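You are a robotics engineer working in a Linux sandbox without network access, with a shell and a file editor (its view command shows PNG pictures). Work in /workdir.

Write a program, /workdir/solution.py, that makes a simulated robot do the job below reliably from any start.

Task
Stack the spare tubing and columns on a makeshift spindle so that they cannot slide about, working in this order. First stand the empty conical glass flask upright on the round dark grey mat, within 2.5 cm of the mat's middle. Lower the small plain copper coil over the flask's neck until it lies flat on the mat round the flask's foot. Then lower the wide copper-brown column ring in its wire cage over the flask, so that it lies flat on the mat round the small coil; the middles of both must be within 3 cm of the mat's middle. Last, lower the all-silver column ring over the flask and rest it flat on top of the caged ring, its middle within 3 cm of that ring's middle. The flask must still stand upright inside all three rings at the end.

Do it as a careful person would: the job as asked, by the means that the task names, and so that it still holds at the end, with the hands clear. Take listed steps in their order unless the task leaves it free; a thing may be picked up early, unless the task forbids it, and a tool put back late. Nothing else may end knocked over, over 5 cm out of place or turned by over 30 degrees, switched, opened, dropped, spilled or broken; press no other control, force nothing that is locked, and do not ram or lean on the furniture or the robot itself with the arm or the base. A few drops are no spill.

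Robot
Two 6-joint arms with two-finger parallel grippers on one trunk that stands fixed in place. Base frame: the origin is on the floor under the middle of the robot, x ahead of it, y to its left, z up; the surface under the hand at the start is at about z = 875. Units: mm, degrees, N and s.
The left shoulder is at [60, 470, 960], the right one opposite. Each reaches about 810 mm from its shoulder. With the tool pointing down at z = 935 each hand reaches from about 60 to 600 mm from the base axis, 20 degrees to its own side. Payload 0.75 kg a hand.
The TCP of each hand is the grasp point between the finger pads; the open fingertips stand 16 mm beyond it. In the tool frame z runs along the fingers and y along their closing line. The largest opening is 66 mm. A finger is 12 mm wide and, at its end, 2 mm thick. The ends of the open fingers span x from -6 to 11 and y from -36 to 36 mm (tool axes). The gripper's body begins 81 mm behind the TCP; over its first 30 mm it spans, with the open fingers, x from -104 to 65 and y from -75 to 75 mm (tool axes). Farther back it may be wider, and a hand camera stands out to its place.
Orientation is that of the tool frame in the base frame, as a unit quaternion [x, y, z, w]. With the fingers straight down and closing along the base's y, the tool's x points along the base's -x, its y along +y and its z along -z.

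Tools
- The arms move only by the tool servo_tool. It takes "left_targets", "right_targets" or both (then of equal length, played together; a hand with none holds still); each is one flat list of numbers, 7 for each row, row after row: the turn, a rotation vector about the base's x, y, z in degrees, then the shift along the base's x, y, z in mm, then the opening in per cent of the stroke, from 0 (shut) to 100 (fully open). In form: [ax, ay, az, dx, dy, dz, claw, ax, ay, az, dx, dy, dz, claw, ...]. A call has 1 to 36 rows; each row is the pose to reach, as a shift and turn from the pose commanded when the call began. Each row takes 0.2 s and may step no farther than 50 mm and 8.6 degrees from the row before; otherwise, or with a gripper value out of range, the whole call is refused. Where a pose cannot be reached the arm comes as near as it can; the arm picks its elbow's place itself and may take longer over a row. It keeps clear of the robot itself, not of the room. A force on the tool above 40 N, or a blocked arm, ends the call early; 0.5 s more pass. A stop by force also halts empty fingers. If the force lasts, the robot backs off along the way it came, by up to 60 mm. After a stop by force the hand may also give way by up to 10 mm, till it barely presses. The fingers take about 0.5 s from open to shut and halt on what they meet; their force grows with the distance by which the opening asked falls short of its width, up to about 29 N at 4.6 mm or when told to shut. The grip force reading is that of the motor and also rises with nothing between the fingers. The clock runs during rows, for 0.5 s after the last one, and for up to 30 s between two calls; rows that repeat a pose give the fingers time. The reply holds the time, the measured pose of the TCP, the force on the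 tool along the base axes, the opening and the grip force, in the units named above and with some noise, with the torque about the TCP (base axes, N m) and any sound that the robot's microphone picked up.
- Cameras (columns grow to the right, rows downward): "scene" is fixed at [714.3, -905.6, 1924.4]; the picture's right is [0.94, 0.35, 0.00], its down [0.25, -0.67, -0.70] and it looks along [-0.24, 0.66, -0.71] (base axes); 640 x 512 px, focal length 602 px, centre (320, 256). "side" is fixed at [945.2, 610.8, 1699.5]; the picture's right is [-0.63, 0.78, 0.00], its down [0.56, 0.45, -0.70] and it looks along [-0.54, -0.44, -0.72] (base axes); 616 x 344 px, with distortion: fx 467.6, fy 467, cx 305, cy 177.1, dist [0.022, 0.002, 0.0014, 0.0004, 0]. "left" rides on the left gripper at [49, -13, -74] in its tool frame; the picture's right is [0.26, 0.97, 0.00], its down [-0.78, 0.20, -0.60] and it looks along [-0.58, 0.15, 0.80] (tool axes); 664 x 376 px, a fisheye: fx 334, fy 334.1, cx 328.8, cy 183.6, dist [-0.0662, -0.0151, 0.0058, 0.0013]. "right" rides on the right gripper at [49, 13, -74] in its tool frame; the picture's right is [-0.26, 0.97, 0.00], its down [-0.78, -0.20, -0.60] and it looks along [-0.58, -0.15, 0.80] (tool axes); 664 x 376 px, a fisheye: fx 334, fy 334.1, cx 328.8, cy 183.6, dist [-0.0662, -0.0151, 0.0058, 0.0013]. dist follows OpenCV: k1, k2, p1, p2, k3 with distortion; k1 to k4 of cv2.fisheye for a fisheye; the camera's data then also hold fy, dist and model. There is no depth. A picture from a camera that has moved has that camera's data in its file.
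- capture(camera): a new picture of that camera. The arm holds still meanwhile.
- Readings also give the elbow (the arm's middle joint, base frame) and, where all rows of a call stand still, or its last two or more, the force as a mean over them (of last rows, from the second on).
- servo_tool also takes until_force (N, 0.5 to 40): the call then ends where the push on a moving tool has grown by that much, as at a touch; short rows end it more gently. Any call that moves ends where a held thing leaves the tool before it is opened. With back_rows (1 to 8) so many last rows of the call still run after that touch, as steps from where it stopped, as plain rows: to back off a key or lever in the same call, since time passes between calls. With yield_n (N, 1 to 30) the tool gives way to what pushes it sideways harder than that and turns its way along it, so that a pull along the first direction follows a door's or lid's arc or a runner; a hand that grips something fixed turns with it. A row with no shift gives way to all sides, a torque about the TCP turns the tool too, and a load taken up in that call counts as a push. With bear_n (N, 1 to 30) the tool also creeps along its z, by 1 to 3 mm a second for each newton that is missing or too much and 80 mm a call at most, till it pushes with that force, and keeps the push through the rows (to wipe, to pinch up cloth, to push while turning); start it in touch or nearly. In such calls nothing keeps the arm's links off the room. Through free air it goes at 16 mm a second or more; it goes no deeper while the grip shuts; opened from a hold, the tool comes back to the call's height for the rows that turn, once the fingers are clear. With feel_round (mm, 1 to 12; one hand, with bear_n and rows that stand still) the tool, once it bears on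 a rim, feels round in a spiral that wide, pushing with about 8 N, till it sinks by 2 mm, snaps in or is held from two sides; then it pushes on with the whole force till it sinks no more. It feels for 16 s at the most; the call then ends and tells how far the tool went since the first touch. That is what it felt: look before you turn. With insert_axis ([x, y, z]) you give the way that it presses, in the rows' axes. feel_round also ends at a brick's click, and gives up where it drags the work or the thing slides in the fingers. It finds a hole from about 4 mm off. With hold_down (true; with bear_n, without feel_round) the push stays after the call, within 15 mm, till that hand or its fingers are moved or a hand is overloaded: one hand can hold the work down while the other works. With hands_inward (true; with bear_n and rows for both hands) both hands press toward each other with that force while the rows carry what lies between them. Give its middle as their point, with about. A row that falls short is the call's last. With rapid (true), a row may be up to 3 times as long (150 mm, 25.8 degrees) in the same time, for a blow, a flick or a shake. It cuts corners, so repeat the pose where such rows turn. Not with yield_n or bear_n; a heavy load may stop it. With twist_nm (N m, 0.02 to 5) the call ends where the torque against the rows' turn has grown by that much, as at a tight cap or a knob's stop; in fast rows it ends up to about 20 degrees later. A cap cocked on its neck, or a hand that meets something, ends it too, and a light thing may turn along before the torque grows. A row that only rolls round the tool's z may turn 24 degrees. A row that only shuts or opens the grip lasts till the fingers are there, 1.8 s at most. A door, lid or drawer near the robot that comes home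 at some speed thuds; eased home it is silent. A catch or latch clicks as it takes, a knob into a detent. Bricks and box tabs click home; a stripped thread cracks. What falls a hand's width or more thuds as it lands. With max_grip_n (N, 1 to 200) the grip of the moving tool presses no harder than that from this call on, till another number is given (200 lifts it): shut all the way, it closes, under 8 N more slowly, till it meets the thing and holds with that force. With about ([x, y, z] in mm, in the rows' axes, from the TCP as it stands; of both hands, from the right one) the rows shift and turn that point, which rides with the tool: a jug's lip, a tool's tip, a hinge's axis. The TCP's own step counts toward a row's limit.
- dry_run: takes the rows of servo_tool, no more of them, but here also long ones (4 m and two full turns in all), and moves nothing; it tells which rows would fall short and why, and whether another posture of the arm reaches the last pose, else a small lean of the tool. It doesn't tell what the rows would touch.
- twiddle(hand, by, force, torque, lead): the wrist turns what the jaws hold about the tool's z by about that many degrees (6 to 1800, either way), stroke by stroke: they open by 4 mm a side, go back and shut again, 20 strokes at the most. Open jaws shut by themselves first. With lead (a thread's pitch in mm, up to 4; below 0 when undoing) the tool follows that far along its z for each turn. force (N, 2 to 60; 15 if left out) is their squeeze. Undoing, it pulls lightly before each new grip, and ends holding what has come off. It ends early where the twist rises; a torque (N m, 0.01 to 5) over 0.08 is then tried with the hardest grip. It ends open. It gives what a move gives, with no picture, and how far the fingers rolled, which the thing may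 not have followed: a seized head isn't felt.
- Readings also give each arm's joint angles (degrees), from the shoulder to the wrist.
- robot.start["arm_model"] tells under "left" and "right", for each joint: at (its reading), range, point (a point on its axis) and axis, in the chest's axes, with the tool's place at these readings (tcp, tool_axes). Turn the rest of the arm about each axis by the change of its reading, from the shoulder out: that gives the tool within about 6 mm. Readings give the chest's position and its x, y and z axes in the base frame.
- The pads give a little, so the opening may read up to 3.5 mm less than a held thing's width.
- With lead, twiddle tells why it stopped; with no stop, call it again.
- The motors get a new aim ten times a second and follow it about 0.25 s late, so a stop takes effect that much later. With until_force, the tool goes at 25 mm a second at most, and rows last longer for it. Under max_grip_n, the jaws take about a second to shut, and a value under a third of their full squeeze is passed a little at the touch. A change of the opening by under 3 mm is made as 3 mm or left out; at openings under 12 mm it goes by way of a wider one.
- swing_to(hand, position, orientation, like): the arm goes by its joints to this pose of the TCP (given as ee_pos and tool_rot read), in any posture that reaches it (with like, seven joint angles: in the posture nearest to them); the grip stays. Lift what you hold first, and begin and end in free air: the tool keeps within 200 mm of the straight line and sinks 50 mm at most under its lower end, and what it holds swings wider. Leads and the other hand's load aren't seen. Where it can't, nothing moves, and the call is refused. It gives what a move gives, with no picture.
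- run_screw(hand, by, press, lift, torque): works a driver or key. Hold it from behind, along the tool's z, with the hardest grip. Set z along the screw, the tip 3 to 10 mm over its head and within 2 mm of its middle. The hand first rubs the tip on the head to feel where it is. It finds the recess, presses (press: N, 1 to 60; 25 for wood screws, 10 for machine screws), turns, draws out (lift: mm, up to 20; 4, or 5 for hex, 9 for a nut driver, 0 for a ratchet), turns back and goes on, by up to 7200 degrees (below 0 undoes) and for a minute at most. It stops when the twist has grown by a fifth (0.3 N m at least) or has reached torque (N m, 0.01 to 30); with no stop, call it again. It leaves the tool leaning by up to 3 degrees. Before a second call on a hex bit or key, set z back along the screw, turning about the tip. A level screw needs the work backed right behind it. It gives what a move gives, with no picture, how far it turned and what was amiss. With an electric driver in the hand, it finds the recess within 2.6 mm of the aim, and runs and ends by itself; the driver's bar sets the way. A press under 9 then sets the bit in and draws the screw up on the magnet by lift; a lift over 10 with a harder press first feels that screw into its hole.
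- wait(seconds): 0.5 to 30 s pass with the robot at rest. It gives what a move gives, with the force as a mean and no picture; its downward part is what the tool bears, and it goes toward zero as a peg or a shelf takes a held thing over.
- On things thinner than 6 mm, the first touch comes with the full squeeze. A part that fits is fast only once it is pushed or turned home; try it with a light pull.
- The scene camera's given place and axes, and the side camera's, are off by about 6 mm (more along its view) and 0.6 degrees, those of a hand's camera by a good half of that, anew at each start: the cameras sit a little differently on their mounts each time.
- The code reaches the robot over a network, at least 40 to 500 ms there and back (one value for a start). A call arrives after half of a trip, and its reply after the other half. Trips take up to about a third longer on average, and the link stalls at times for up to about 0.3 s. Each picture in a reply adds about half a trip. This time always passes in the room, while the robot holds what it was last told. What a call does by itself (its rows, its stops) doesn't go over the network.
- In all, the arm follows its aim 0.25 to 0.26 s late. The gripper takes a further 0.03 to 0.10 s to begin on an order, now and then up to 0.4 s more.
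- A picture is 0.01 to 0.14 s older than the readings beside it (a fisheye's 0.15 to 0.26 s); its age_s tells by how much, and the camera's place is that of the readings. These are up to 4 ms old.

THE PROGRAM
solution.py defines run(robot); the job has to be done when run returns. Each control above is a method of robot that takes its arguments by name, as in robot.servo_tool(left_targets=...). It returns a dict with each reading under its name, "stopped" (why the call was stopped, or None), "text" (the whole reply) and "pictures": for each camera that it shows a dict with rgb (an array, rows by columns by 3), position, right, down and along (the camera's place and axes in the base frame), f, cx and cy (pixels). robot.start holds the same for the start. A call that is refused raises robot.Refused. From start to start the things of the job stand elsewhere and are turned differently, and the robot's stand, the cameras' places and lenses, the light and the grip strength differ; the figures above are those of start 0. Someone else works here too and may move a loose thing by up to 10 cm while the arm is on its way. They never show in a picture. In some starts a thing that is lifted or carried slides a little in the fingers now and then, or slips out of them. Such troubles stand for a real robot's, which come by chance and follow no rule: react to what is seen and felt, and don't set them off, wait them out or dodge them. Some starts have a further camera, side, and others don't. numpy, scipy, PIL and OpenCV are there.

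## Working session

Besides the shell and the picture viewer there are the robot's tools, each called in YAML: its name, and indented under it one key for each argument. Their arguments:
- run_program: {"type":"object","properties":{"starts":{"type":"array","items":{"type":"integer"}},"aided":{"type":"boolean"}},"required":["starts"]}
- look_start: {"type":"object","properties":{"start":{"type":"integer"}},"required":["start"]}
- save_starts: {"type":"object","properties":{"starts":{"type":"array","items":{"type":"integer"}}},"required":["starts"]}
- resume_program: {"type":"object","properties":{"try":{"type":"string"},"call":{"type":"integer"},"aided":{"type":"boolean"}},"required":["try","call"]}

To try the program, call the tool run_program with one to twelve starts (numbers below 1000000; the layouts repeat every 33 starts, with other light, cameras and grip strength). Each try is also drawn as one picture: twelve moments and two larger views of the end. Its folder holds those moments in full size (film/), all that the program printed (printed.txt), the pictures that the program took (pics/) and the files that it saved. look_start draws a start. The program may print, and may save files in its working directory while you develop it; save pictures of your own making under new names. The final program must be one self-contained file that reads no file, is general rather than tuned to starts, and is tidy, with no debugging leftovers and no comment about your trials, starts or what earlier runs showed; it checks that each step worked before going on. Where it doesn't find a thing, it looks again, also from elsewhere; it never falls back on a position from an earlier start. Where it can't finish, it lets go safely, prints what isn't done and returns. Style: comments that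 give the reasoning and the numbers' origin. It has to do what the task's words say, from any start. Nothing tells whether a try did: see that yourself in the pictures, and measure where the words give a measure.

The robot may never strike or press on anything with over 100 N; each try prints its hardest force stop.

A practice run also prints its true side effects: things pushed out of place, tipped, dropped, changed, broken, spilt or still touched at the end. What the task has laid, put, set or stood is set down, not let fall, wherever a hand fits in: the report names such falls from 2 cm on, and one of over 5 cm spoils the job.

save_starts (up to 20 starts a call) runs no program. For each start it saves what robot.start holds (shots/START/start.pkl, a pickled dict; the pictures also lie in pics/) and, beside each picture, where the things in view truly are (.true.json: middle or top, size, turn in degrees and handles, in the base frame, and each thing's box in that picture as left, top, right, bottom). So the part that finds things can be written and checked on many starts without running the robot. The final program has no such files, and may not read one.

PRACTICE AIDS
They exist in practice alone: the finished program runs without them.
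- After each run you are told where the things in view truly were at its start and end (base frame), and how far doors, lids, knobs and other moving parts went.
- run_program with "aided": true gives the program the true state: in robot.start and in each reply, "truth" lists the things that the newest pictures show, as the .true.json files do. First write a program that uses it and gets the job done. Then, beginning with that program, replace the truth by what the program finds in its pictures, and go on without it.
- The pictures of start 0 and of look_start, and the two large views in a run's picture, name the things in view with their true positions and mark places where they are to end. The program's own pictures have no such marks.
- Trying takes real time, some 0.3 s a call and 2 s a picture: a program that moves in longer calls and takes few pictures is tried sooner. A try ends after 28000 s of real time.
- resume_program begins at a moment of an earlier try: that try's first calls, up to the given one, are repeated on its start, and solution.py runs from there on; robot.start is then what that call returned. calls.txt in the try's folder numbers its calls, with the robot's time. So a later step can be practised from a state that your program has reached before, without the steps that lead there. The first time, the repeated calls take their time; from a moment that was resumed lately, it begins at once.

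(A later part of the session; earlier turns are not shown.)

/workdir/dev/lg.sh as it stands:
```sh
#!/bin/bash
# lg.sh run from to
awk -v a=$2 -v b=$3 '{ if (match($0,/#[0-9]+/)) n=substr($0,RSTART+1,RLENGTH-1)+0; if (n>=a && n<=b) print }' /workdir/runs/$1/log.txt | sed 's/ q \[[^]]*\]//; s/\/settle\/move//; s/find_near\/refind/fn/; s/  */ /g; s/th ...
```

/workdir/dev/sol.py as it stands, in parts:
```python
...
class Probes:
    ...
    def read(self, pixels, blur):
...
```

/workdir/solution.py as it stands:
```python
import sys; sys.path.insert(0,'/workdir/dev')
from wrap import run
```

```bash
cd /workdir && rm dev/provoke.json; n=$(grep -B3 'short of its aim' runs/030_start96/log.txt | grep -o '^#[0-9]*' | tail -1 | tr -d '#'); dev/lg.sh 030_start96 $((n-18)) $((n+12)) 170 | grep -v 'm 0.0\|m 0.1[0-2]'; echo; dev/lg.sh 030_start142 0 16 170 | head -40
```

```text
 fit#121 fetch/pick/sight/refind silver [ 328.1 -184.6 877.5] d[-23. -38.2 -3.8] tilt [-3.4 4.7] m 0.27 s 0.69 true-off [-27.9 -12.6 0.5] t1
 fit#121 fetch/pick/sight silver [ 328.1 -184.6 877.8] d[-0.1 0. 0.3] tilt [-3.8 4.8] m 0.26 s 0.69 true-off [-27.9 -12.6 0.8] t1
#122 227s fetch/pick/move r n4 [ 260.9 -219. 1036.2] F [ 7.4 13.5 1.8] w 38.1 0.0 flask:330,-6,878,t0 silver:356,-172,874,t1 
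 fit#123 fetch/pick/sight/fn silver [ 333.3 -183.9 874.4] d[ 5.2 0.6 -3.1] tilt [-1.2 1.5] m 0.36 s 0.64 true-off [-22.7 -11.9 -2.6] t1
#124 230s fetch/pick r n5 [ 264.3 -219.2 946.2] F [-0.3 0.3 6.3] w 38.1 0.0 flask:330,-6,878,t0 silver:356,-172,874,t1 
 fit#125 fetch/pick/sight/refind silver [ 337.9 -182.6 878.7] d[ 0.6 -2.2 2. ] tilt [ 1. -0.8] m 0.35 s 0.62 true-off [-18.1 -10.6 1.7] t1
 fit#125 fetch/pick/sight silver [ 337.9 -182.6 878.7] d[ 0. -0. -0.] tilt [ 1. -0.8] m 0.35 s 0.62 true-off [-18.1 -10.6 1.7] t1
#126 232s fetch/pick r n2 [ 266.2 -219. 945.8] F [-6.6 -9.4 -0.9] w 38.1 0.1 flask:330,-6,878,t0 silver:356,-172,874,t1 
 fit#127 fetch/pick/sight/refind silver [ 337.9 -182.4 879.6] d[0. 0.2 0.9] tilt [ 1.2 -0.3] m 0.33 s 0.62 true-off [-18.1 -10.4 2.6] t1
 fit#127 fetch/pick/sight silver [ 337.9 -182.4 879.6] d[-0. 0. 0.1] tilt [ 1.2 -0.2] m 0.33 s 0.62 true-off [-18.1 -10.4 2.6] t1
#128 235s fetch/pick r n5 [ 266.6 -220.4 902.2] F [-0.8 2.3 4.9] w 38.1 0.0 flask:330,-6,878,t0 silver:356,-172,874,t1 
 fit#129 fetch/pick/sight/refind silver [ 338.4 -184.2 879.8] d[ 0.5 -1.7 0.3] tilt [ 0.8 -1.2] m 0.35 s 0.59 true-off [-17.6 -12.2 2.8] t1
 fit#129 fetch/pick/sight silver [ 338.4 -184.2 879.8] d[ 0. -0. -0.] tilt [ 0.8 -1.2] m 0.35 s 0.59 true-off [-17.6 -12.2 2.8] t1
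#130 238s fetch/pick/grip r n3 [ 266.3 -220.8 901.7] F [-1.9 -1.3 4.1] w 9.3 29.5 flask:330,-6,878,t0 silver:353,-176,875,t1 
#131 240s fetch/pick/move r n3 [ 266.8 -219. 915.1] F [ 0.1 0.7 -10.8] w 9.3 29.4 flask:330,-6,878,t0 silver:354,-175,888,t1 
 fit#132 fetch/pick/check_hold silver [ 334.9 -186.6 891.6] d[-3.4 -4.1 -0.6] tilt [-2.3 -0. ] m 0.24 s 0.54 true-off [-19.1 -11.6 1.6] t1
 fit#132 fetch/pick/check_hold silver [ 334.6 -186.4 891.9] d[-3.8 -3.8 -0.4] tilt [-2.5 0. ] m 0.24 s 0.54 true-off [-19.4 -11.4 1.9] t1
#133 246s stack/travel r n19 [ 282.6 -121. 1052.7] F [ -6.5 -12.1 -6.3] w 9.3 30.1 flask:330,-6,878,t0 silver:294,-41,998,t8 
 fit#134 stack/check_hold silver [ 280.1 -46.3 1030.1] d[-1. -1. 0.] tilt [-0.7 0.2] m 0.17 s 0.53 true-off [-13.9 -5.3 15.1] t9
 fit#134 stack/check_hold silver [ 284. -42.5 1029.1] d[ 2.9 2.8 -1.1] tilt [2.6 4.3] m 0.29 s 0.57 true-off [-10. -1.5 14.1] t9
 fit#134 stack/fn flask [323.7 12.4 896.1] d[-20.1 8.5 24.7] tilt [ 7.9 -1.2] m 0.48 s 0.90 true-off [-6.3 18.4 18.1] t0
 fit#134 stack/aim/refind cage [316.7 -6.1 879. ] d[-3.6 4.3 0.5] tilt [ 0.9 -0.6] m 0.48 s 0.62 true-off [-10.3 -5.1 1. ] t0
#135 249s stack/carry r n4 [ 311.8 -84.1 1025.3] F [ -5.7 -10.2 -2.2] w 9.3 30.0 flask:330,-6,878,t0 silver:320,1,990,t3 
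#136 251s stack/carry r n6 [312.2 -84.6 964.7] F [0.2 1.6 4.2] w 9.3 30.0 flask:330,-6,878,t0 silver:317,3,929,t3 
 fit#137 stack/check_hold silver [315.5 1. 938.1] d[-0.9 8.4 0.6] tilt [-10.5 -0.4] m 0.24 s 0.53 true-off [-1.5 -2. 4.1] t3
 fit#137 stack/aim/refind cage [323.2 -13.7 877.7] d[ 2.9 -3.3 -0.8] tilt [ 0.8 -1. ] m 0.42 s 0.36 true-off [ -3.8 -12.7 -0.3] t0
#138 255s stack/set_down/carry r n5 [324.3 -97.8 944.9] F [ 1.9 11.8 8.2] w 9.3 29.5 flask:330,-6,878,t0 silver:315,-6,907,t8 
#139 256s stack/set_down/carry r n3 [325.5 -98.4 943.8] F [-6.7 -0.2 23.2] w 9.3 30.9 flask:331,-6,878,t0 silver:316,-7,907,t8 
!! stack/set_down/carry/settle the right hand stays 13 mm short of its aim
#140 258s take_stock r n0 [326.7 -99.2 943.9] F [-5. -0.5 22.5] w 9.3 30.7 flask:331,-6,878,t0 silver:317,-8,907,t8 
#141 261s stack/travel r n10 [ 260.6 -155.1 1027.8] F [ 6.5 12.7 1. ] w 9.3 30.2 flask:331,-6,878,t0 silver:266,-70,996,t4 
 fit#142 stack/check_hold silver [ 260.5 -67.3 1012.2] d[ 0.3 -0.6 -0.7] tilt [-3.1 2.1] m 0.18 s 0.53 true-off [-5.5 2.7 9.2] t4
 fit#142 stack/check_hold silver [ 259.9 -75.9 1010.9] d[-0.3 -9.3 -2. ] tilt [6.3 1.6] m 0.27 s 0.54 true-off [-6.1 -5.9 7.9] t4
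 fit#142 stack/fn flask [330.5 -19.3 884.1] d[10.2 -8.9 5.7] tilt [0.2 0.1] m 0.49 s 0.91 true-off [ -0.5 -13.3 6.1] t0
 fit#142 stack/aim/refind cage [328.5 -15.9 883.5] d[-2.2 4. -0.2] tilt [ 1. -0.7] m 0.44 s 0.42 true-off [ 0.5 -13.9 5.5] t0
#143 264s stack/carry r n5 [ 325.5 -93.9 1027.5] F [ -5. -12.5 -6. ] w 9.3 30.0 flask:331,-6,878,t0 silver:333,-10,992,t2 
#144 266s stack/carry r n6 [326. -94.8 967. ] F [0.4 2.2 4.9] w 9.3 30.3 flask:331,-6,878,t0 silver:330,-8,932,t2 
 fit#145 stack/check_hold silver [328.5 -18. 940.7] d[ 0.8 -0. -0.9] tilt [-0.5 -0.2] m 0.26 s 0.54 true-off [ -1.5 -10. 5.7] t2
 fit#145 stack/aim/refind cage [326.6 -12.5 879.8] d[-4.1 7.4 -3.9] tilt [ 0.6 -1.3] m 0.48 s 0.38 true-off [ -1.4 -10.5 1.8] t0
#146 269s stack/set_down/carry r n3 [323. -88.8 953. ] F [ 0.8 -0.2 5.1] w 9.3 30.1 flask:331,-6,878,t0 silver:326,-1,918,t2 
#147 270s stack/set_down/feel_down/move r n2 [323.3 -88.9 947.7] F [0.1 2.6 4.4] w 9.3 30.2 flask:331,-6,878,t0 silver:325,-1,913,t2 
#148 272s stack/set_down/feel_down/move r n2 [324.9 -90.1 944.9] F [-1.7 -4.4 0.9] w 9.3 29.8 flask:331,-6,878,t0 silver:327,-2,912,t1 
#149 273s stack/set_down/feel_down/move r n2 [325.4 -90.3 943.3] F [-0.2 -0.4 5. ] w 9.3 29.8 flask:331,-6,878,t0 silver:328,-2,912,t1 
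#150 274s stack/set_down/feel_down/move r n2 [324.9 -89.8 941.6] F [2.1 2. 7.8] w 9.0 30.2 flask:331,-6,878,t0 silver:327,-1,912,t1 
#151 276s stack/set_down/feel_down/move r n2 [324.9 -89.5 941.1] F [ 0. -4.7 7.8] w 9.0 29.5 flask:331,-6,878,t0 silver:327,0,912,t0 

!! plan {'silver': ['stack/travel', 1, 17]}
provoke None
#1 3s survey/park/move r n12 [ 321.3 -470.9 1100.1] F [10.4 -0.5 2.9] w 65.9 0.1 flask:477,200,875,t0 
#2 6s survey/park/move l n12 [ 318.9 470.4 1101.4] F [13.1 -0.8 8.2] w 65.9 0.0 flask:477,200,875,t0 
survey {'mat': ([382.0, -4.0], 0.52), 'flask': ([468.0, 197.0], 0.56), 'coil': ([322.0, 185.0], 0.49), 'cage': ([359.0, 466.0], 0.48), 'silver': ([408.0, -250.0], 0.41)}
** moved flask [477.0, 200.0, 928.0] -> [407.0, 264.0, 928.0] tilt 0 at call 5
#5 25s fetch/pick/move l n20 [ 463.6 196. 1029. ] F [ 2.3 -2. 7.4] w 58.1 0.1 flask:407,264,875,t0 
 fit#6 fetch/pick/sight/fn flask [500.2 179.4 877.3] d[ 32.4 -17.4 2.3] tilt [-2.2 -4.8] m 0.02 s 1.00 true-off [ 93.2 -84.6 2.3] t0
 fit#6 fetch/pick/sight/fn flask [341.7 197. 878.7] d[ 2.3 -0.3 3.7] tilt [0.2 0.1] m 0.07 s 0.59 true-off [-65.3 -67. 3.7] t0
 fit#6 fetch/pick/sight/fn flask [632. 101.7 899.5] d[25.6 -5.7 24.5] tilt [ 0.6 -4.5] m 0.18 s 1.00 true-off [ 225. -162.3 24.5] t0
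 fit#6 fetch/pick/sight/fn flask [579. 112.6 891.3] d[23.6 -0.8 16.3] tilt [-4.4 -5.9] m 0.07 s 0.78 true-off [ 172. -151.4 16.3] t0
!! fetch/pick/sight/miss the flask is not under the hand
#7 28s take_stock r n0 [ 318.8 -470.9 1101.5] F [4.1 0.1 0.3] w 65.9 0.1 flask:407,264,875,t0 
#8 29s survey/park/rise/move l n2 [ 464.6 194.1 1035. ] F [-2.9 3.9 -8.6] w 58.1 0.0 flask:407,264,875,t0 
#9 33s survey/park/move l n20 [ 320.3 471.1 1106.8] F [13.7 -1. 10.1] w 58.1 0.0 flask:407,264,875,t0 
survey {'mat': ([382.0, -4.0], 0.52), 'flask': ([397.0, 261.0], 0.57), 'coil': ([322.0, 185.0], 0.49), 'cage': ([359.0, 466.0], 0.48), 'silver': ([408.0, -250.0], 0.41)}
#12 44s fetch/pick/move l n16 [ 393.8 258.8 1031.3] F [ 1.4 -2.2 7.1] w 58.1 0.0 flask:407,264,875,t0 
 fit#13 fetch/pick/sight/fn flask [403.9 267.3 878.9] d[7.1 6.6 3.9] tilt [2.6 0.7] m 0.43 s 1.00 true-off [-3.1 3.3 3.9] t0
#14 45s fetch/pick l n2 [ 403.6 257.6 1010. ] F [ 0. -3.7 6.3] w 58.1 0.0 flask:407,264,875,t0 
 fit#15 fetch/pick/sight/fn flask [406.1 260.8 875. ] d[-0.2 0.6 -0.9] tilt [0.1 0.1] m 0.43 s 1.00 true-off [-0.9 -3.2 -0. ] t0
#16 47s fetch/pick l n2 [ 404.5 259.1 1007.2] F [-4. 5.4 1.1] w 58.1 0.0 flask:407,264,875,t0 
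```

```bash
cd /workdir && dev/lg.sh 030_start96 132 137 170; python - <<'E'
import cv2,numpy as np
a=[cv2.imread(f'/workdir/runs/030_start96/ov/{n}.jpg') for n in (134,137)]
cv2.imwrite('/workdir/dev/tmp.png',np.vstack(a))
E
```

```text
 fit#132 fetch/pick/check_hold silver [ 334.9 -186.6 891.6] d[-3.4 -4.1 -0.6] tilt [-2.3 -0. ] m 0.24 s 0.54 true-off [-19.1 -11.6 1.6] t1
 fit#132 fetch/pick/check_hold silver [ 334.6 -186.4 891.9] d[-3.8 -3.8 -0.4] tilt [-2.5 0. ] m 0.24 s 0.54 true-off [-19.4 -11.4 1.9] t1
#133 246s stack/travel r n19 [ 282.6 -121. 1052.7] F [ -6.5 -12.1 -6.3] w 9.3 30.1 flask:330,-6,878,t0 silver:294,-41,998,t8 
 fit#134 stack/check_hold silver [ 280.1 -46.3 1030.1] d[-1. -1. 0.] tilt [-0.7 0.2] m 0.17 s 0.53 true-off [-13.9 -5.3 15.1] t9
 fit#134 stack/check_hold silver [ 284. -42.5 1029.1] d[ 2.9 2.8 -1.1] tilt [2.6 4.3] m 0.29 s 0.57 true-off [-10. -1.5 14.1] t9
 fit#134 stack/fn flask [323.7 12.4 896.1] d[-20.1 8.5 24.7] tilt [ 7.9 -1.2] m 0.48 s 0.90 true-off [-6.3 18.4 18.1] t0
 fit#134 stack/aim/refind cage [316.7 -6.1 879. ] d[-3.6 4.3 0.5] tilt [ 0.9 -0.6] m 0.48 s 0.62 true-off [-10.3 -5.1 1. ] t0
#135 249s stack/carry r n4 [ 311.8 -84.1 1025.3] F [ -5.7 -10.2 -2.2] w 9.3 30.0 flask:330,-6,878,t0 silver:320,1,990,t3 
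#136 251s stack/carry r n6 [312.2 -84.6 964.7] F [0.2 1.6 4.2] w 9.3 30.0 flask:330,-6,878,t0 silver:317,3,929,t3 
 fit#137 stack/check_hold silver [317.8 -8.3 934.2] d[ 1.3 -1. -3.2] tilt [-2.6 -2.2] m 0.12 s 0.55 true-off [ 0.8 -11.3 0.2] t3
 fit#137 stack/check_hold silver [315.5 1. 938.1] d[-0.9 8.4 0.6] tilt [-10.5 -0.4] m 0.24 s 0.53 true-off [-1.5 -2. 4.1] t3
 fit#137 stack/aim/refind cage [323.2 -13.7 877.7] d[ 2.9 -3.3 -0.8] tilt [ 0.8 -1. ] m 0.42 s 0.36 true-off [ -3.8 -12.7 -0.3] t0
```

View /workdir/dev/tmp.png

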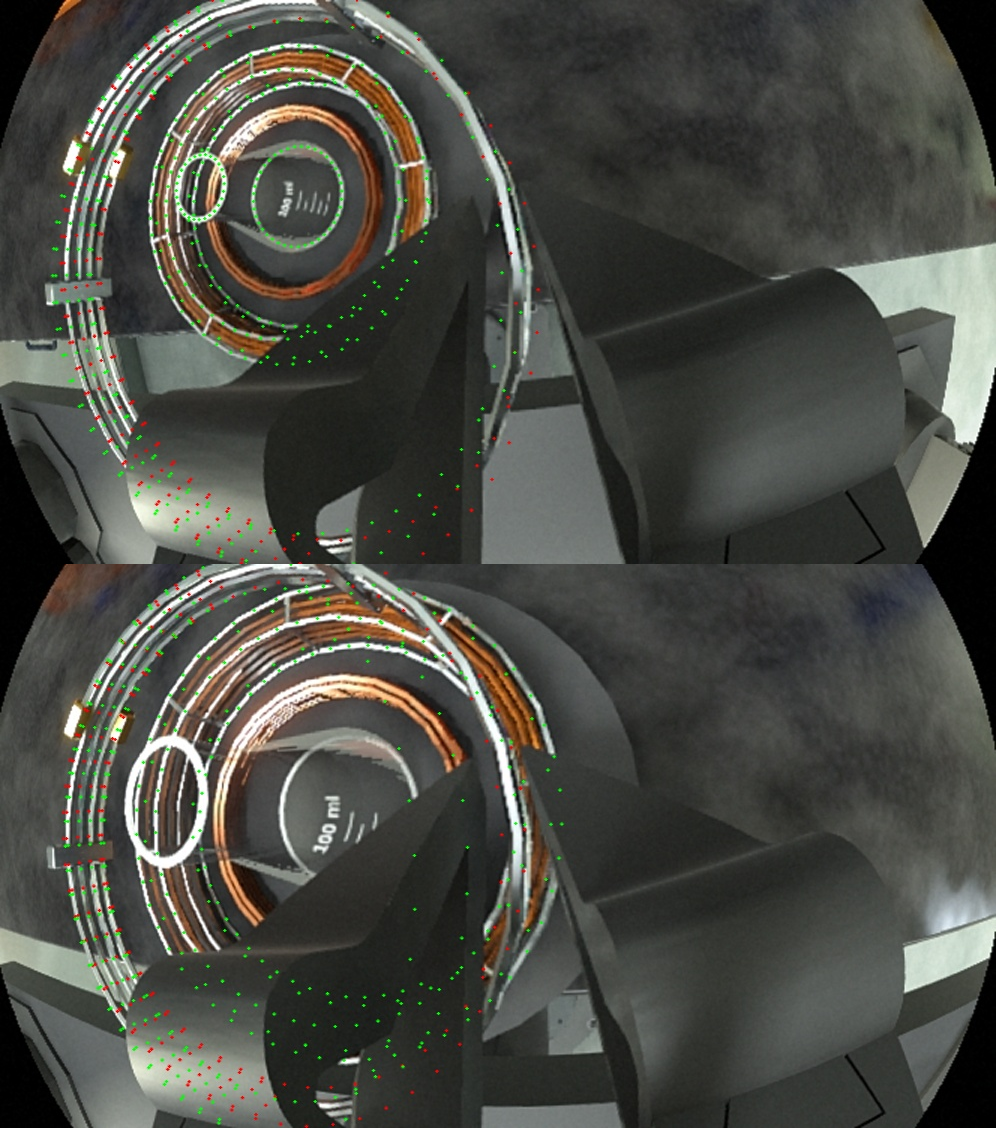

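```bash
cd /workdir && cat > dev/tl.py <<'E'
import glob,re,collections,numpy as np
o=collections.defaultdict(list)
for d in sorted(glob.glob('runs/02[2-9]_start*')+glob.glob('runs/03*_start*')):
    try:L=open(d+'/log.txt').read().split('\n')
    except: continue
    prev=None
    for l in L:
        if not l.startswith('#'): continue
        if 'stack/set_down/carry' in l and prev and 'set_down' not in prev:
            m=re.findall(r'(\w+):-?\d+,-?\d+,\d+,t(\d+)',l)
            if m:
                n,t=m[-1];o[n].append(int(t))
                if int(t)>=5: print(d,n,t)
        prev=l
for n,v in o.items(): print(n,len(v),np.bincount(v))
E
python dev/tl.py
```

```text
runs/030_start96 silver 8
flask 65 [13 46  4  1  1]
coil 57 [ 2 14 27 13  1]
cage 57 [ 1 26 30]
silver 58 [ 0 16 34  5  2  0  0  0  1]
```

```bash
cd /workdir && cp dev/sol.py solution.py && cp dev/sol.py dev/sol_031.py && awk 'length>120' solution.py | wc -l && grep -n -i 'truth\|open(\|import ' solution.py; python -m pyflakes solution.py 2>&1 | head -5
```

```text
0
11:from dataclasses import dataclass
13:import cv2
14:import numpy as np
15:from scipy.spatial.transform import Rotation
python3.13: No module named pyflakes
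```

run_program:
  starts: [200,201,202,203,204,205,206,207,208,209,210,211]

```text
start 200: the program ran to its end; ended at 184 s after 128 calls; force stops 0; side effects: none; picture: runs/031_start200/film.png
truly, at the start (base frame, mm): conical flask middle [514.0, 233.0, 928.0], turned 11.0 degrees; mouse mat middle [377.0, -18.0, 876.0], turned -173.0 degrees; tubing coil middle [317.0, 204.0, 883.0], turned -77.0 degrees; capillary column middle [361.0, 485.0, 892.0], turned 5.0 degrees; packed column middle [363.0, -304.0, 892.0], turned 121.0 degrees; centrifuge tube middle [594.0, 362.0, 938.0], turned -90.0 degrees; centrifuge tube middle [594.0, 258.0, 938.0], turned -90.0 degrees; centrifuge tube middle [646.0, 362.0, 938.0], turned -90.0 degrees; tube rack middle [620.0, 310.0, 905.0], turned -90.0 degrees; vortex mixer speed dial middle [595.0, 558.0, 911.0], turned to 0.0 degrees (shut 0.0, open 240.0); crimp cap middle [580.0, -80.0, 958.0], turned -90.0 degrees; centrifuge tube middle [646.0, 258.0, 938.0], turned -90.0 degrees; crimp cap middle [580.0, -120.0, 958.0], turned -90.0 degrees; autosampler vial middle [568.0, 25.0, 896.0], turned -90.0 degrees; headspace vial middle [580.0, -80.0, 918.0], turned -90.0 degrees; crimp cap middle [580.0, -160.0, 958.0], turned -90.0 degrees
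truly, at the end (base frame, mm): conical flask middle [376.0, -19.0, 931.0], turned -37.0 degrees; mouse mat middle [377.0, -18.0, 876.0], turned -173.0 degrees; tubing coil middle [370.0, -13.0, 886.0], turned -128.0 degrees; capillary column middle [372.0, -13.0, 895.0], turned -136.0 degrees; packed column middle [373.0, -11.0, 929.0], turned -170.0 degrees; centrifuge tube middle [594.0, 362.0, 938.0], turned -90.0 degrees; crimping ram middle [630.0, -360.0, 1028.0], slid to -0.0 (shut 0.0, open 45.0); crimping press lever middle [633.0, -405.0, 1242.0], turned to -0.0 degrees (shut 0.0, open 65.0); vortex mixer speed dial middle [595.0, 558.0, 911.0], turned to 0.0 degrees (shut 0.0, open 240.0); marker pen middle [555.0, 660.0, 884.0], turned -86.0 degrees; sample reader scan key middle [593.0, -618.0, 898.0], slid to -0.0 (shut 0.0, open 2.0); centrifuge tube middle [646.0, 362.0, 938.0], turned -90.0 degrees; centrifuge tube middle [594.0, 258.0, 938.0], turned -90.0 degrees; bench cloth middle [377.0, -782.0, 876.0], its own corners [[266.0, -668.0, 876.0], [261.0, -885.0, 877.0], [481.0, -892.0, 876.0], [486.0, -674.0, 877.0]], 100% lying open; tube rack middle [620.0, 310.0, 905.0], turned -90.0 degrees; vortex mixer cup middle [700.0, 530.0, 973.0], slid to -0.0 (shut 0.0, open 3.0)
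truly, parts that move: vortex mixer speed dial turns from 0 (shut) to 240 (open) degrees: 0 at the start, 0 to 0 on the way, 0 at the end; crimping ram slides from 0 (shut) to 45 (open) mm: -0 at the start, -0 to -0 on the way, -0 at the end; crimping press lever turns from 0 (shut) to 65 (open) degrees: -0 at the start, -0 to -0 on the way, -0 at the end; vortex mixer cup slides from 0 (shut) to 3 (open) mm: -0 at the start, -0 to -0 on the way, -0 at the end; sample reader scan key slides from 0 (shut) to 2 (open) mm: -0 at the start, -0 to -0 on the way, -0 at the end; sample prep upper drawer slides from 0 (shut) to 360 (open) mm: 0 at the start, 0 to 0 on the way, 0 at the end; block heater power switch turns from 0 (shut) to 20 (open) degrees: -0 at the start, -0 to -0 on the way, -0 at the end; sample prep lower drawer slides from 0 (shut) to 360 (open) mm: 0 at the start, 0 to 0 on the way, 0 at the end
The stack stands.

start 201: the program ran to its end; ended at 190 s after 134 calls; force stops 0; side effects: none; picture: runs/031_start201/film.png
truly, at the start (base frame, mm): conical flask middle [469.0, 241.0, 928.0], turned 159.0 degrees; mouse mat middle [424.0, -54.0, 876.0], turned 10.0 degrees; tubing coil middle [325.0, 191.0, 883.0], turned -70.0 degrees; capillary column middle [452.0, 480.0, 892.0], turned 85.0 degrees; packed column middle [445.0, -302.0, 892.0], turned -2.0 degrees; centrifuge tube middle [594.0, 362.0, 938.0], turned -90.0 degrees; crimp cap middle [580.0, -80.0, 958.0], turned -90.0 degrees; centrifuge tube middle [594.0, 258.0, 938.0], turned -90.0 degrees; crimp cap middle [580.0, -120.0, 958.0], turned -90.0 degrees; centrifuge tube middle [646.0, 362.0, 938.0], turned -90.0 degrees; headspace vial middle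 [580.0, -80.0, 918.0], turned -90.0 degrees; autosampler vial middle [568.0, 25.0, 896.0], turned -90.0 degrees; crimp cap middle [580.0, -160.0, 958.0], turned -90.0 degrees; headspace vial middle [580.0, -120.0, 918.0], turned -90.0 degrees; tube rack middle [620.0, 310.0, 905.0], turned -90.0 degrees; headspace vial middle [580.0, -160.0, 918.0], turned -90.0 degrees
truly, at the end (base frame, mm): conical flask middle [423.0, -55.0, 931.0], turned 89.0 degrees; mouse mat middle [424.0, -54.0, 876.0], turned 10.0 degrees; tubing coil middle [422.0, -57.0, 886.0], turned -128.0 degrees; capillary column middle [420.0, -55.0, 895.0], turned -15.0 degrees; packed column middle [422.0, -54.0, 929.0], turned 46.0 degrees; crimping ram middle [630.0, -360.0, 1028.0], slid to -0.0 (shut 0.0, open 45.0); centrifuge tube middle [594.0, 362.0, 938.0], turned -90.0 degrees; crimping press lever middle [633.0, -405.0, 1242.0], turned to -0.0 degrees (shut 0.0, open 65.0); vortex mixer speed dial middle [595.0, 558.0, 911.0], turned to 0.0 degrees (shut 0.0, open 240.0); sample reader scan key middle [593.0, -618.0, 898.0], slid to -0.0 (shut 0.0, open 2.0); marker pen middle [555.0, 660.0, 884.0], turned -86.0 degrees; centrifuge tube middle [646.0, 362.0, 938.0], turned -90.0 degrees; centrifuge tube middle [594.0, 258.0, 938.0], turned -90.0 degrees; bench cloth middle [377.0, -782.0, 876.0], its own corners [[266.0, -668.0, 876.0], [261.0, -885.0, 877.0], [481.0, -892.0, 876.0], [486.0, -674.0, 877.0]], 100% lying open; tube rack middle [620.0, 310.0, 905.0], turned -90.0 degrees; vortex mixer cup middle [700.0, 530.0, 973.0], slid to -0.0 (shut 0.0, open 3.0)
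truly, parts that move: crimping ram slides from 0 (shut) to 45 (open) mm: -0 at the start, -0 to -0 on the way, -0 at the end; crimping press lever turns from 0 (shut) to 65 (open) degrees: -0 at the start, -0 to -0 on the way, -0 at the end; vortex mixer speed dial turns from 0 (shut) to 240 (open) degrees: 0 at the start, 0 to 0 on the way, 0 at the end; sample reader scan key slides from 0 (shut) to 2 (open) mm: -0 at the start, -0 to -0 on the way, -0 at the end; vortex mixer cup slides from 0 (shut) to 3 (open) mm: -0 at the start, -0 to -0 on the way, -0 at the end; sample prep upper drawer slides from 0 (shut) to 360 (open) mm: 0 at the start, 0 to 0 on the way, 0 at the end; block heater power switch turns from 0 (shut) to 20 (open) degrees: -0 at the start, -0 to -0 on the way, -0 at the end; sample prep lower drawer slides from 0 (shut) to 360 (open) mm: 0 at the start, 0 to 0 on the way, 0 at the end
The stack stands.

start 202: the program ran to its end; ended at 268 s after 183 calls; force stops 0; side effects: none; picture: runs/031_start202/film.png
truly, at the start (base frame, mm): conical flask middle [522.0, 127.0, 928.0], turned 116.0 degrees; mouse mat middle [427.0, -125.0, 876.0], turned -176.0 degrees; tubing coil middle [373.0, 106.0, 883.0], turned 49.0 degrees; capillary column middle [398.0, 343.0, 892.0], turned 116.0 degrees; packed column middle [440.0, -452.0, 892.0], turned -119.0 degrees; block heater heat dial middle [614.0, 668.0, 917.0], turned to 0.0 degrees (shut 0.0, open 270.0); block heater power switch middle [624.0, 620.0, 919.0], turned to -0.0 degrees (shut 0.0, open 20.0); autosampler vial middle [618.0, -75.0, 896.0], turned -90.0 degrees; autosampler vial middle [618.0, -9.0, 896.0], turned -90.0 degrees; crimp cap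 middle [630.0, -180.0, 958.0], turned -90.0 degrees; autosampler vial middle [618.0, 35.0, 896.0], turned -90.0 degrees; crimp cap middle [630.0, -220.0, 958.0], turned -90.0 degrees; headspace vial middle [630.0, -180.0, 918.0], turned -90.0 degrees; marker pen middle [605.0, 560.0, 884.0], turned -86.0 degrees; vial rack middle [640.0, -20.0, 885.0], turned -90.0 degrees; headspace vial middle [630.0, -220.0, 918.0], turned -90.0 degrees
truly, at the end (base frame, mm): conical flask middle [426.0, -124.0, 931.0], turned 92.0 degrees; mouse mat middle [427.0, -125.0, 876.0], turned -176.0 degrees; tubing coil middle [421.0, -123.0, 886.0], turned 37.0 degrees; capillary column middle [419.0, -123.0, 895.0], turned 82.0 degrees; packed column middle [421.0, -121.0, 929.0], turned -65.0 degrees; crimping ram middle [680.0, -460.0, 1028.0], slid to -0.0 (shut 0.0, open 45.0); marker pen middle [605.0, 560.0, 884.0], turned -86.0 degrees; vortex mixer speed dial middle [645.0, 458.0, 911.0], turned to 0.0 degrees (shut 0.0, open 240.0); crimping press lever middle [683.0, -505.0, 1242.0], turned to -0.0 degrees (shut 0.0, open 65.0); block heater power switch middle [624.0, 620.0, 919.0], turned to -0.0 degrees (shut 0.0, open 20.0); block heater heat dial middle [614.0, 668.0, 917.0], turned to 0.0 degrees (shut 0.0, open 270.0); crimp cap middle [630.0, -260.0, 958.0], turned -90.0 degrees; centrifuge tube middle [644.0, 262.0, 938.0], turned -90.0 degrees; headspace vial middle [630.0, -260.0, 918.0], turned -90.0 degrees; vial upper drawer middle [490.0, -365.0, 734.0], slid to 0.0 (shut 0.0, open 360.0); crimp cap middle [630.0, -220.0, 958.0], turned -90.0 degrees
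truly, parts that move: block heater heat dial turns from 0 (shut) to 270 (open) degrees: 0 at the start, 0 to 0 on the way, 0 at the end; block heater power switch turns from 0 (shut) to 20 (open) degrees: -0 at the start, -0 to -0 on the way, -0 at the end; crimping ram slides from 0 (shut) to 45 (open) mm: -0 at the start, -0 to -0 on the way, -0 at the end; crimping press lever turns from 0 (shut) to 65 (open) degrees: -0 at the start, -0 to -0 on the way, -0 at the end; vial upper drawer slides from 0 (shut) to 360 (open) mm: 0 at the start, 0 to 0 on the way, 0 at the end; vortex mixer speed dial turns from 0 (shut) to 240 (open) degrees: 0 at the start, 0 to 0 on the way, 0 at the end; sample prep upper drawer slides from 0 (shut) to 360 (open) mm: 0 at the start, 0 to 0 on the way, 0 at the end; sample prep lower drawer slides from 0 (shut) to 360 (open) mm: 0 at the start, 0 to 0 on the way, 0 at the end
The stack stands.

start 203: the program ran to its end; ended at 293 s after 192 calls; force stops 0; side effects: none; picture: runs/031_start203/film.png
truly, at the start (base frame, mm): conical flask middle [458.0, 83.0, 928.0], turned 92.0 degrees; mouse mat middle [426.0, -145.0, 876.0], turned -90.0 degrees; tubing coil middle [315.0, 165.0, 883.0], turned -77.0 degrees; capillary column middle [446.0, 406.0, 892.0], turned 175.0 degrees; packed column middle [436.0, -402.0, 892.0], turned -153.0 degrees; centrifuge tube middle [594.0, 208.0, 938.0], turned -90.0 degrees; crimp cap middle [580.0, -130.0, 958.0], turned -90.0 degrees; autosampler vial middle [568.0, 85.0, 896.0], turned -90.0 degrees; autosampler vial middle [568.0, -25.0, 896.0], turned -90.0 degrees; crimp cap middle [580.0, -170.0, 958.0], turned -90.0 degrees; headspace vial middle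 [580.0, -130.0, 918.0], turned -90.0 degrees; autosampler vial middle [568.0, 41.0, 896.0], turned -90.0 degrees; centrifuge tube middle [594.0, 312.0, 938.0], turned -90.0 degrees; crimp cap middle [580.0, -210.0, 958.0], turned -90.0 degrees; headspace vial middle [580.0, -170.0, 918.0], turned -90.0 degrees; autosampler vial middle [612.0, 85.0, 896.0], turned -90.0 degrees
truly, at the end (base frame, mm): conical flask middle [428.0, -147.0, 931.0], turned 91.0 degrees; mouse mat middle [426.0, -145.0, 876.0], turned -90.0 degrees; tubing coil middle [426.0, -150.0, 886.0], turned -98.0 degrees; capillary column middle [427.0, -151.0, 895.0], turned 125.0 degrees; packed column middle [429.0, -151.0, 929.0], turned -119.0 degrees; crimping ram middle [630.0, -410.0, 1028.0], slid to -0.0 (shut 0.0, open 45.0); crimping press lever middle [633.0, -455.0, 1242.0], turned to -0.0 degrees (shut 0.0, open 65.0); vortex mixer speed dial middle [595.0, 508.0, 911.0], turned to 0.0 degrees (shut 0.0, open 240.0); marker pen middle [555.0, 610.0, 884.0], turned -86.0 degrees; centrifuge tube middle [594.0, 312.0, 938.0], turned -90.0 degrees; block heater power switch middle [574.0, 670.0, 919.0], turned to -0.0 degrees (shut 0.0, open 20.0); sample reader scan key middle [593.0, -668.0, 898.0], slid to -0.0 (shut 0.0, open 2.0); crimp cap middle [580.0, -210.0, 958.0], turned -90.0 degrees; block heater heat dial middle [564.0, 718.0, 917.0], turned to 0.0 degrees (shut 0.0, open 270.0); centrifuge tube middle [646.0, 312.0, 938.0], turned -90.0 degrees; vortex mixer cup middle [700.0, 480.0, 973.0], slid to -0.0 (shut 0.0, open 3.0)
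truly, parts that move: crimping ram slides from 0 (shut) to 45 (open) mm: -0 at the start, -0 to -0 on the way, -0 at the end; crimping press lever turns from 0 (shut) to 65 (open) degrees: -0 at the start, -0 to -0 on the way, -0 at the end; vortex mixer speed dial turns from 0 (shut) to 240 (open) degrees: 0 at the start, 0 to 0 on the way, 0 at the end; block heater power switch turns from 0 (shut) to 20 (open) degrees: -0 at the start, -0 to -0 on the way, -0 at the end; sample prep upper drawer slides from 0 (shut) to 360 (open) mm: 0 at the start, 0 to 0 on the way, 0 at the end; block heater heat dial turns from 0 (shut) to 270 (open) degrees: 0 at the start, 0 to 0 on the way, 0 at the end; vortex mixer cup slides from 0 (shut) to 3 (open) mm: -0 at the start, -0 to -0 on the way, -0 at the end; sample reader scan key slides from 0 (shut) to 2 (open) mm: -0 at the start, -0 to -0 on the way, -0 at the end
Setback: the right arm was stopped: stopped in row 5 (right hand): the held thing left the tool; the commanded pose is now the measured one
The stack stands.

start 204: the program ran to its end; ended at 182 s after 129 calls; force stops 0; side effects: none; picture: runs/031_start204/film.png
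truly, at the start (base frame, mm): conical flask middle [478.0, 221.0, 928.0], turned 111.0 degrees; mouse mat middle [404.0, -15.0, 876.0], turned -80.0 degrees; tubing coil middle [346.0, 197.0, 883.0], turned 48.0 degrees; capillary column middle [419.0, 396.0, 892.0], turned 21.0 degrees; packed column middle [367.0, -404.0, 892.0], turned -4.0 degrees; centrifuge tube middle [594.0, 208.0, 938.0], turned -90.0 degrees; centrifuge tube middle [594.0, 312.0, 938.0], turned -90.0 degrees; crimp cap middle [580.0, -130.0, 958.0], turned -90.0 degrees; autosampler vial middle [568.0, 85.0, 896.0], turned -90.0 degrees; autosampler vial middle [568.0, -25.0, 896.0], turned -90.0 degrees; tube rack middle [620.0, 260.0, 905.0], turned -90.0 degrees; centrifuge tube middle [646.0, 208.0, 938.0], turned -90.0 degrees; crimp cap middle [580.0, -170.0, 958.0], turned -90.0 degrees; autosampler vial middle [568.0, 41.0, 896.0], turned -90.0 degrees; centrifuge tube middle [646.0, 312.0, 938.0], turned -90.0 degrees; headspace vial middle [580.0, -130.0, 918.0], turned -90.0 degrees
truly, at the end (base frame, mm): conical flask middle [407.0, -13.0, 931.0], turned 51.0 degrees; mouse mat middle [404.0, -16.0, 876.0], turned -80.0 degrees; tubing coil middle [408.0, -10.0, 886.0], turned 3.0 degrees; capillary column middle [407.0, -7.0, 895.0], turned -79.0 degrees; packed column middle [409.0, -7.0, 929.0], turned 105.0 degrees; crimping ram middle [630.0, -410.0, 1028.0], slid to -0.0 (shut 0.0, open 45.0); crimping press lever middle [633.0, -455.0, 1242.0], turned to -0.0 degrees (shut 0.0, open 65.0); vortex mixer speed dial middle [595.0, 508.0, 911.0], turned to 0.0 degrees (shut 0.0, open 240.0); marker pen middle [555.0, 610.0, 884.0], turned -86.0 degrees; centrifuge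 tube middle [594.0, 312.0, 938.0], turned -90.0 degrees; crimp cap middle [580.0, -210.0, 958.0], turned -90.0 degrees; sample reader scan key middle [593.0, -668.0, 898.0], slid to -0.0 (shut 0.0, open 2.0); block heater heat dial middle [564.0, 718.0, 917.0], turned to 0.0 degrees (shut 0.0, open 270.0); centrifuge tube middle [646.0, 312.0, 938.0], turned -90.0 degrees; vortex mixer cup middle [700.0, 480.0, 973.0], slid to -0.0 (shut 0.0, open 3.0); headspace vial middle [580.0, -210.0, 918.0], turned -90.0 degrees
truly, parts that move: crimping ram slides from 0 (shut) to 45 (open) mm: -0 at the start, -0 to -0 on the way, -0 at the end; crimping press lever turns from 0 (shut) to 65 (open) degrees: -0 at the start, -0 to -0 on the way, -0 at the end; vortex mixer speed dial turns from 0 (shut) to 240 (open) degrees: 0 at the start, 0 to 0 on the way, 0 at the end; sample prep upper drawer slides from 0 (shut) to 360 (open) mm: 0 at the start, 0 to 0 on the way, 0 at the end; block heater heat dial turns from 0 (shut) to 270 (open) degrees: 0 at the start, 0 to 0 on the way, 0 at the end; sample reader scan key slides from 0 (shut) to 2 (open) mm: -0 at the start, -0 to -0 on the way, -0 at the end; vortex mixer cup slides from 0 (shut) to 3 (open) mm: -0 at the start, -0 to -0 on the way, -0 at the end; block heater power switch turns from 0 (shut) to 20 (open) degrees: -0 at the start, -0 to -0 on the way, -0 at the end
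The stack stands.

start 205: the program ran to its end; ended at 191 s after 123 calls; force stops 0; side effects: none; picture: runs/031_start205/film.png
truly, at the start (base frame, mm): conical flask middle [500.0, 188.0, 928.0], turned 140.0 degrees; mouse mat middle [433.0, -40.0, 876.0], turned -90.0 degrees; tubing coil middle [356.0, 127.0, 883.0], turned 98.0 degrees; capillary column middle [433.0, 355.0, 892.0], turned 178.0 degrees; packed column middle [341.0, -326.0, 892.0], turned -33.0 degrees; crimp cap middle [580.0, -130.0, 958.0], turned -90.0 degrees; autosampler vial middle [568.0, -25.0, 896.0], turned -90.0 degrees; crimp cap middle [580.0, -170.0, 958.0], turned -90.0 degrees; headspace vial middle [580.0, -130.0, 918.0], turned -90.0 degrees; block heater heat dial middle [564.0, 718.0, 917.0], turned to 0.0 degrees (shut 0.0, open 270.0); autosampler vial middle [568.0, 41.0, 896.0], turned -90.0 degrees; crimp cap middle [580.0, -210.0, 958.0], turned -90.0 degrees; headspace vial middle [580.0, -170.0, 918.0], turned -90.0 degrees; autosampler vial middle [568.0, 85.0, 896.0], turned -90.0 degrees; block heater power switch middle [574.0, 670.0, 919.0], turned to -0.0 degrees (shut 0.0, open 20.0); headspace vial middle [580.0, -210.0, 918.0], turned -90.0 degrees
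truly, at the end (base frame, mm): conical flask middle [435.0, -39.0, 931.0], turned 95.0 degrees; mouse mat middle [433.0, -40.0, 876.0], turned -90.0 degrees; tubing coil middle [432.0, -35.0, 886.0], turned 93.0 degrees; capillary column middle [432.0, -34.0, 895.0], turned 94.0 degrees; packed column middle [430.0, -36.0, 929.0], turned 63.0 degrees; crimping ram middle [630.0, -410.0, 1028.0], slid to -0.0 (shut 0.0, open 45.0); crimping press lever middle [633.0, -455.0, 1242.0], turned to -0.0 degrees (shut 0.0, open 65.0); vortex mixer speed dial middle [595.0, 508.0, 911.0], turned to 0.0 degrees (shut 0.0, open 240.0); marker pen middle [555.0, 610.0, 884.0], turned -86.0 degrees; centrifuge tube middle [594.0, 312.0, 938.0], turned -90.0 degrees; block heater power switch middle [574.0, 670.0, 919.0], turned to -0.0 degrees (shut 0.0, open 20.0); sample prep upper drawer middle [440.0, 460.0, 734.0], slid to 0.0 (shut 0.0, open 360.0); crimp cap middle [580.0, -210.0, 958.0], turned -90.0 degrees; block heater heat dial middle [564.0, 718.0, 917.0], turned to 0.0 degrees (shut 0.0, open 270.0); sample reader scan key middle [593.0, -668.0, 898.0], slid to -0.0 (shut 0.0, open 2.0); centrifuge tube middle [646.0, 312.0, 938.0], turned -90.0 degrees
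truly, parts that move: block heater heat dial turns from 0 (shut) to 270 (open) degrees: 0 at the start, 0 to 0 on the way, 0 at the end; block heater power switch turns from 0 (shut) to 20 (open) degrees: -0 at the start, -0 to -0 on the way, -0 at the end; crimping ram slides from 0 (shut) to 45 (open) mm: -0 at the start, -0 to -0 on the way, -0 at the end; crimping press lever turns from 0 (shut) to 65 (open) degrees: -0 at the start, -0 to -0 on the way, -0 at the end; vial upper drawer slides from 0 (shut) to 360 (open) mm: 0 at the start, 0 to 0 on the way, 0 at the end; vortex mixer speed dial turns from 0 (shut) to 240 (open) degrees: 0 at the start, 0 to 0 on the way, 0 at the end; sample prep upper drawer slides from 0 (shut) to 360 (open) mm: 0 at the start, 0 to 0 on the way, 0 at the end; vortex mixer cup slides from 0 (shut) to 3 (open) mm: -0 at the start, -0 to -0 on the way, -0 at the end
The stack stands.

start 206: the program ran to its end; ended at 183 s after 130 calls; force stops 0; side effects: none; picture: runs/031_start206/film.png
truly, at the start (base frame, mm): conical flask middle [558.0, 200.0, 928.0], turned 151.0 degrees; mouse mat middle [413.0, -63.0, 876.0], turned 0.0 degrees; tubing coil middle [421.0, 111.0, 883.0], turned -96.0 degrees; capillary column middle [447.0, 421.0, 892.0], turned -160.0 degrees; packed column middle [508.0, -397.0, 892.0], turned -29.0 degrees; crimp cap middle [630.0, -130.0, 958.0], turned -90.0 degrees; autosampler vial middle [618.0, -25.0, 896.0], turned -90.0 degrees; crimp cap middle [630.0, -170.0, 958.0], turned -90.0 degrees; headspace vial middle [630.0, -130.0, 918.0], turned -90.0 degrees; autosampler vial middle [618.0, 41.0, 896.0], turned -90.0 degrees; crimp cap middle [630.0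, -210.0, 958.0], turned -90.0 degrees; headspace vial middle [630.0, -170.0, 918.0], turned -90.0 degrees; autosampler vial middle [618.0, 85.0, 896.0], turned -90.0 degrees; centrifuge tube middle [644.0, 208.0, 938.0], turned -90.0 degrees; headspace vial middle [630.0, -210.0, 918.0], turned -90.0 degrees; vial rack middle [640.0, 30.0, 885.0], turned -90.0 degrees
truly, at the end (base frame, mm): conical flask middle [408.0, -65.0, 931.0], turned 104.0 degrees; mouse mat middle [413.0, -63.0, 876.0], turned 0.0 degrees; tubing coil middle [405.0, -61.0, 886.0], turned -85.0 degrees; capillary column middle [402.0, -62.0, 895.0], turned 97.0 degrees; packed column middle [405.0, -61.0, 929.0], turned 27.0 degrees; crimping ram middle [680.0, -410.0, 1028.0], slid to -0.0 (shut 0.0, open 45.0); vortex mixer speed dial middle [645.0, 508.0, 911.0], turned to 0.0 degrees (shut 0.0, open 240.0); crimping press lever middle [683.0, -455.0, 1242.0], turned to -0.0 degrees (shut 0.0, open 65.0); marker pen middle [605.0, 610.0, 884.0], turned -86.0 degrees; centrifuge tube middle [644.0, 312.0, 938.0], turned -90.0 degrees; block heater power switch middle [624.0, 670.0, 919.0], turned to -0.0 degrees (shut 0.0, open 20.0); sample prep upper drawer middle [490.0, 460.0, 734.0], slid to 0.0 (shut 0.0, open 360.0); crimp cap middle [630.0, -210.0, 958.0], turned -90.0 degrees; block heater heat dial middle [614.0, 718.0, 917.0], turned to 0.0 degrees (shut 0.0, open 270.0); sample reader scan key middle [643.0, -668.0, 898.0], slid to -0.0 (shut 0.0, open 2.0); vial upper drawer middle [490.0, -315.0, 734.0], slid to 0.0 (shut 0.0, open 360.0)
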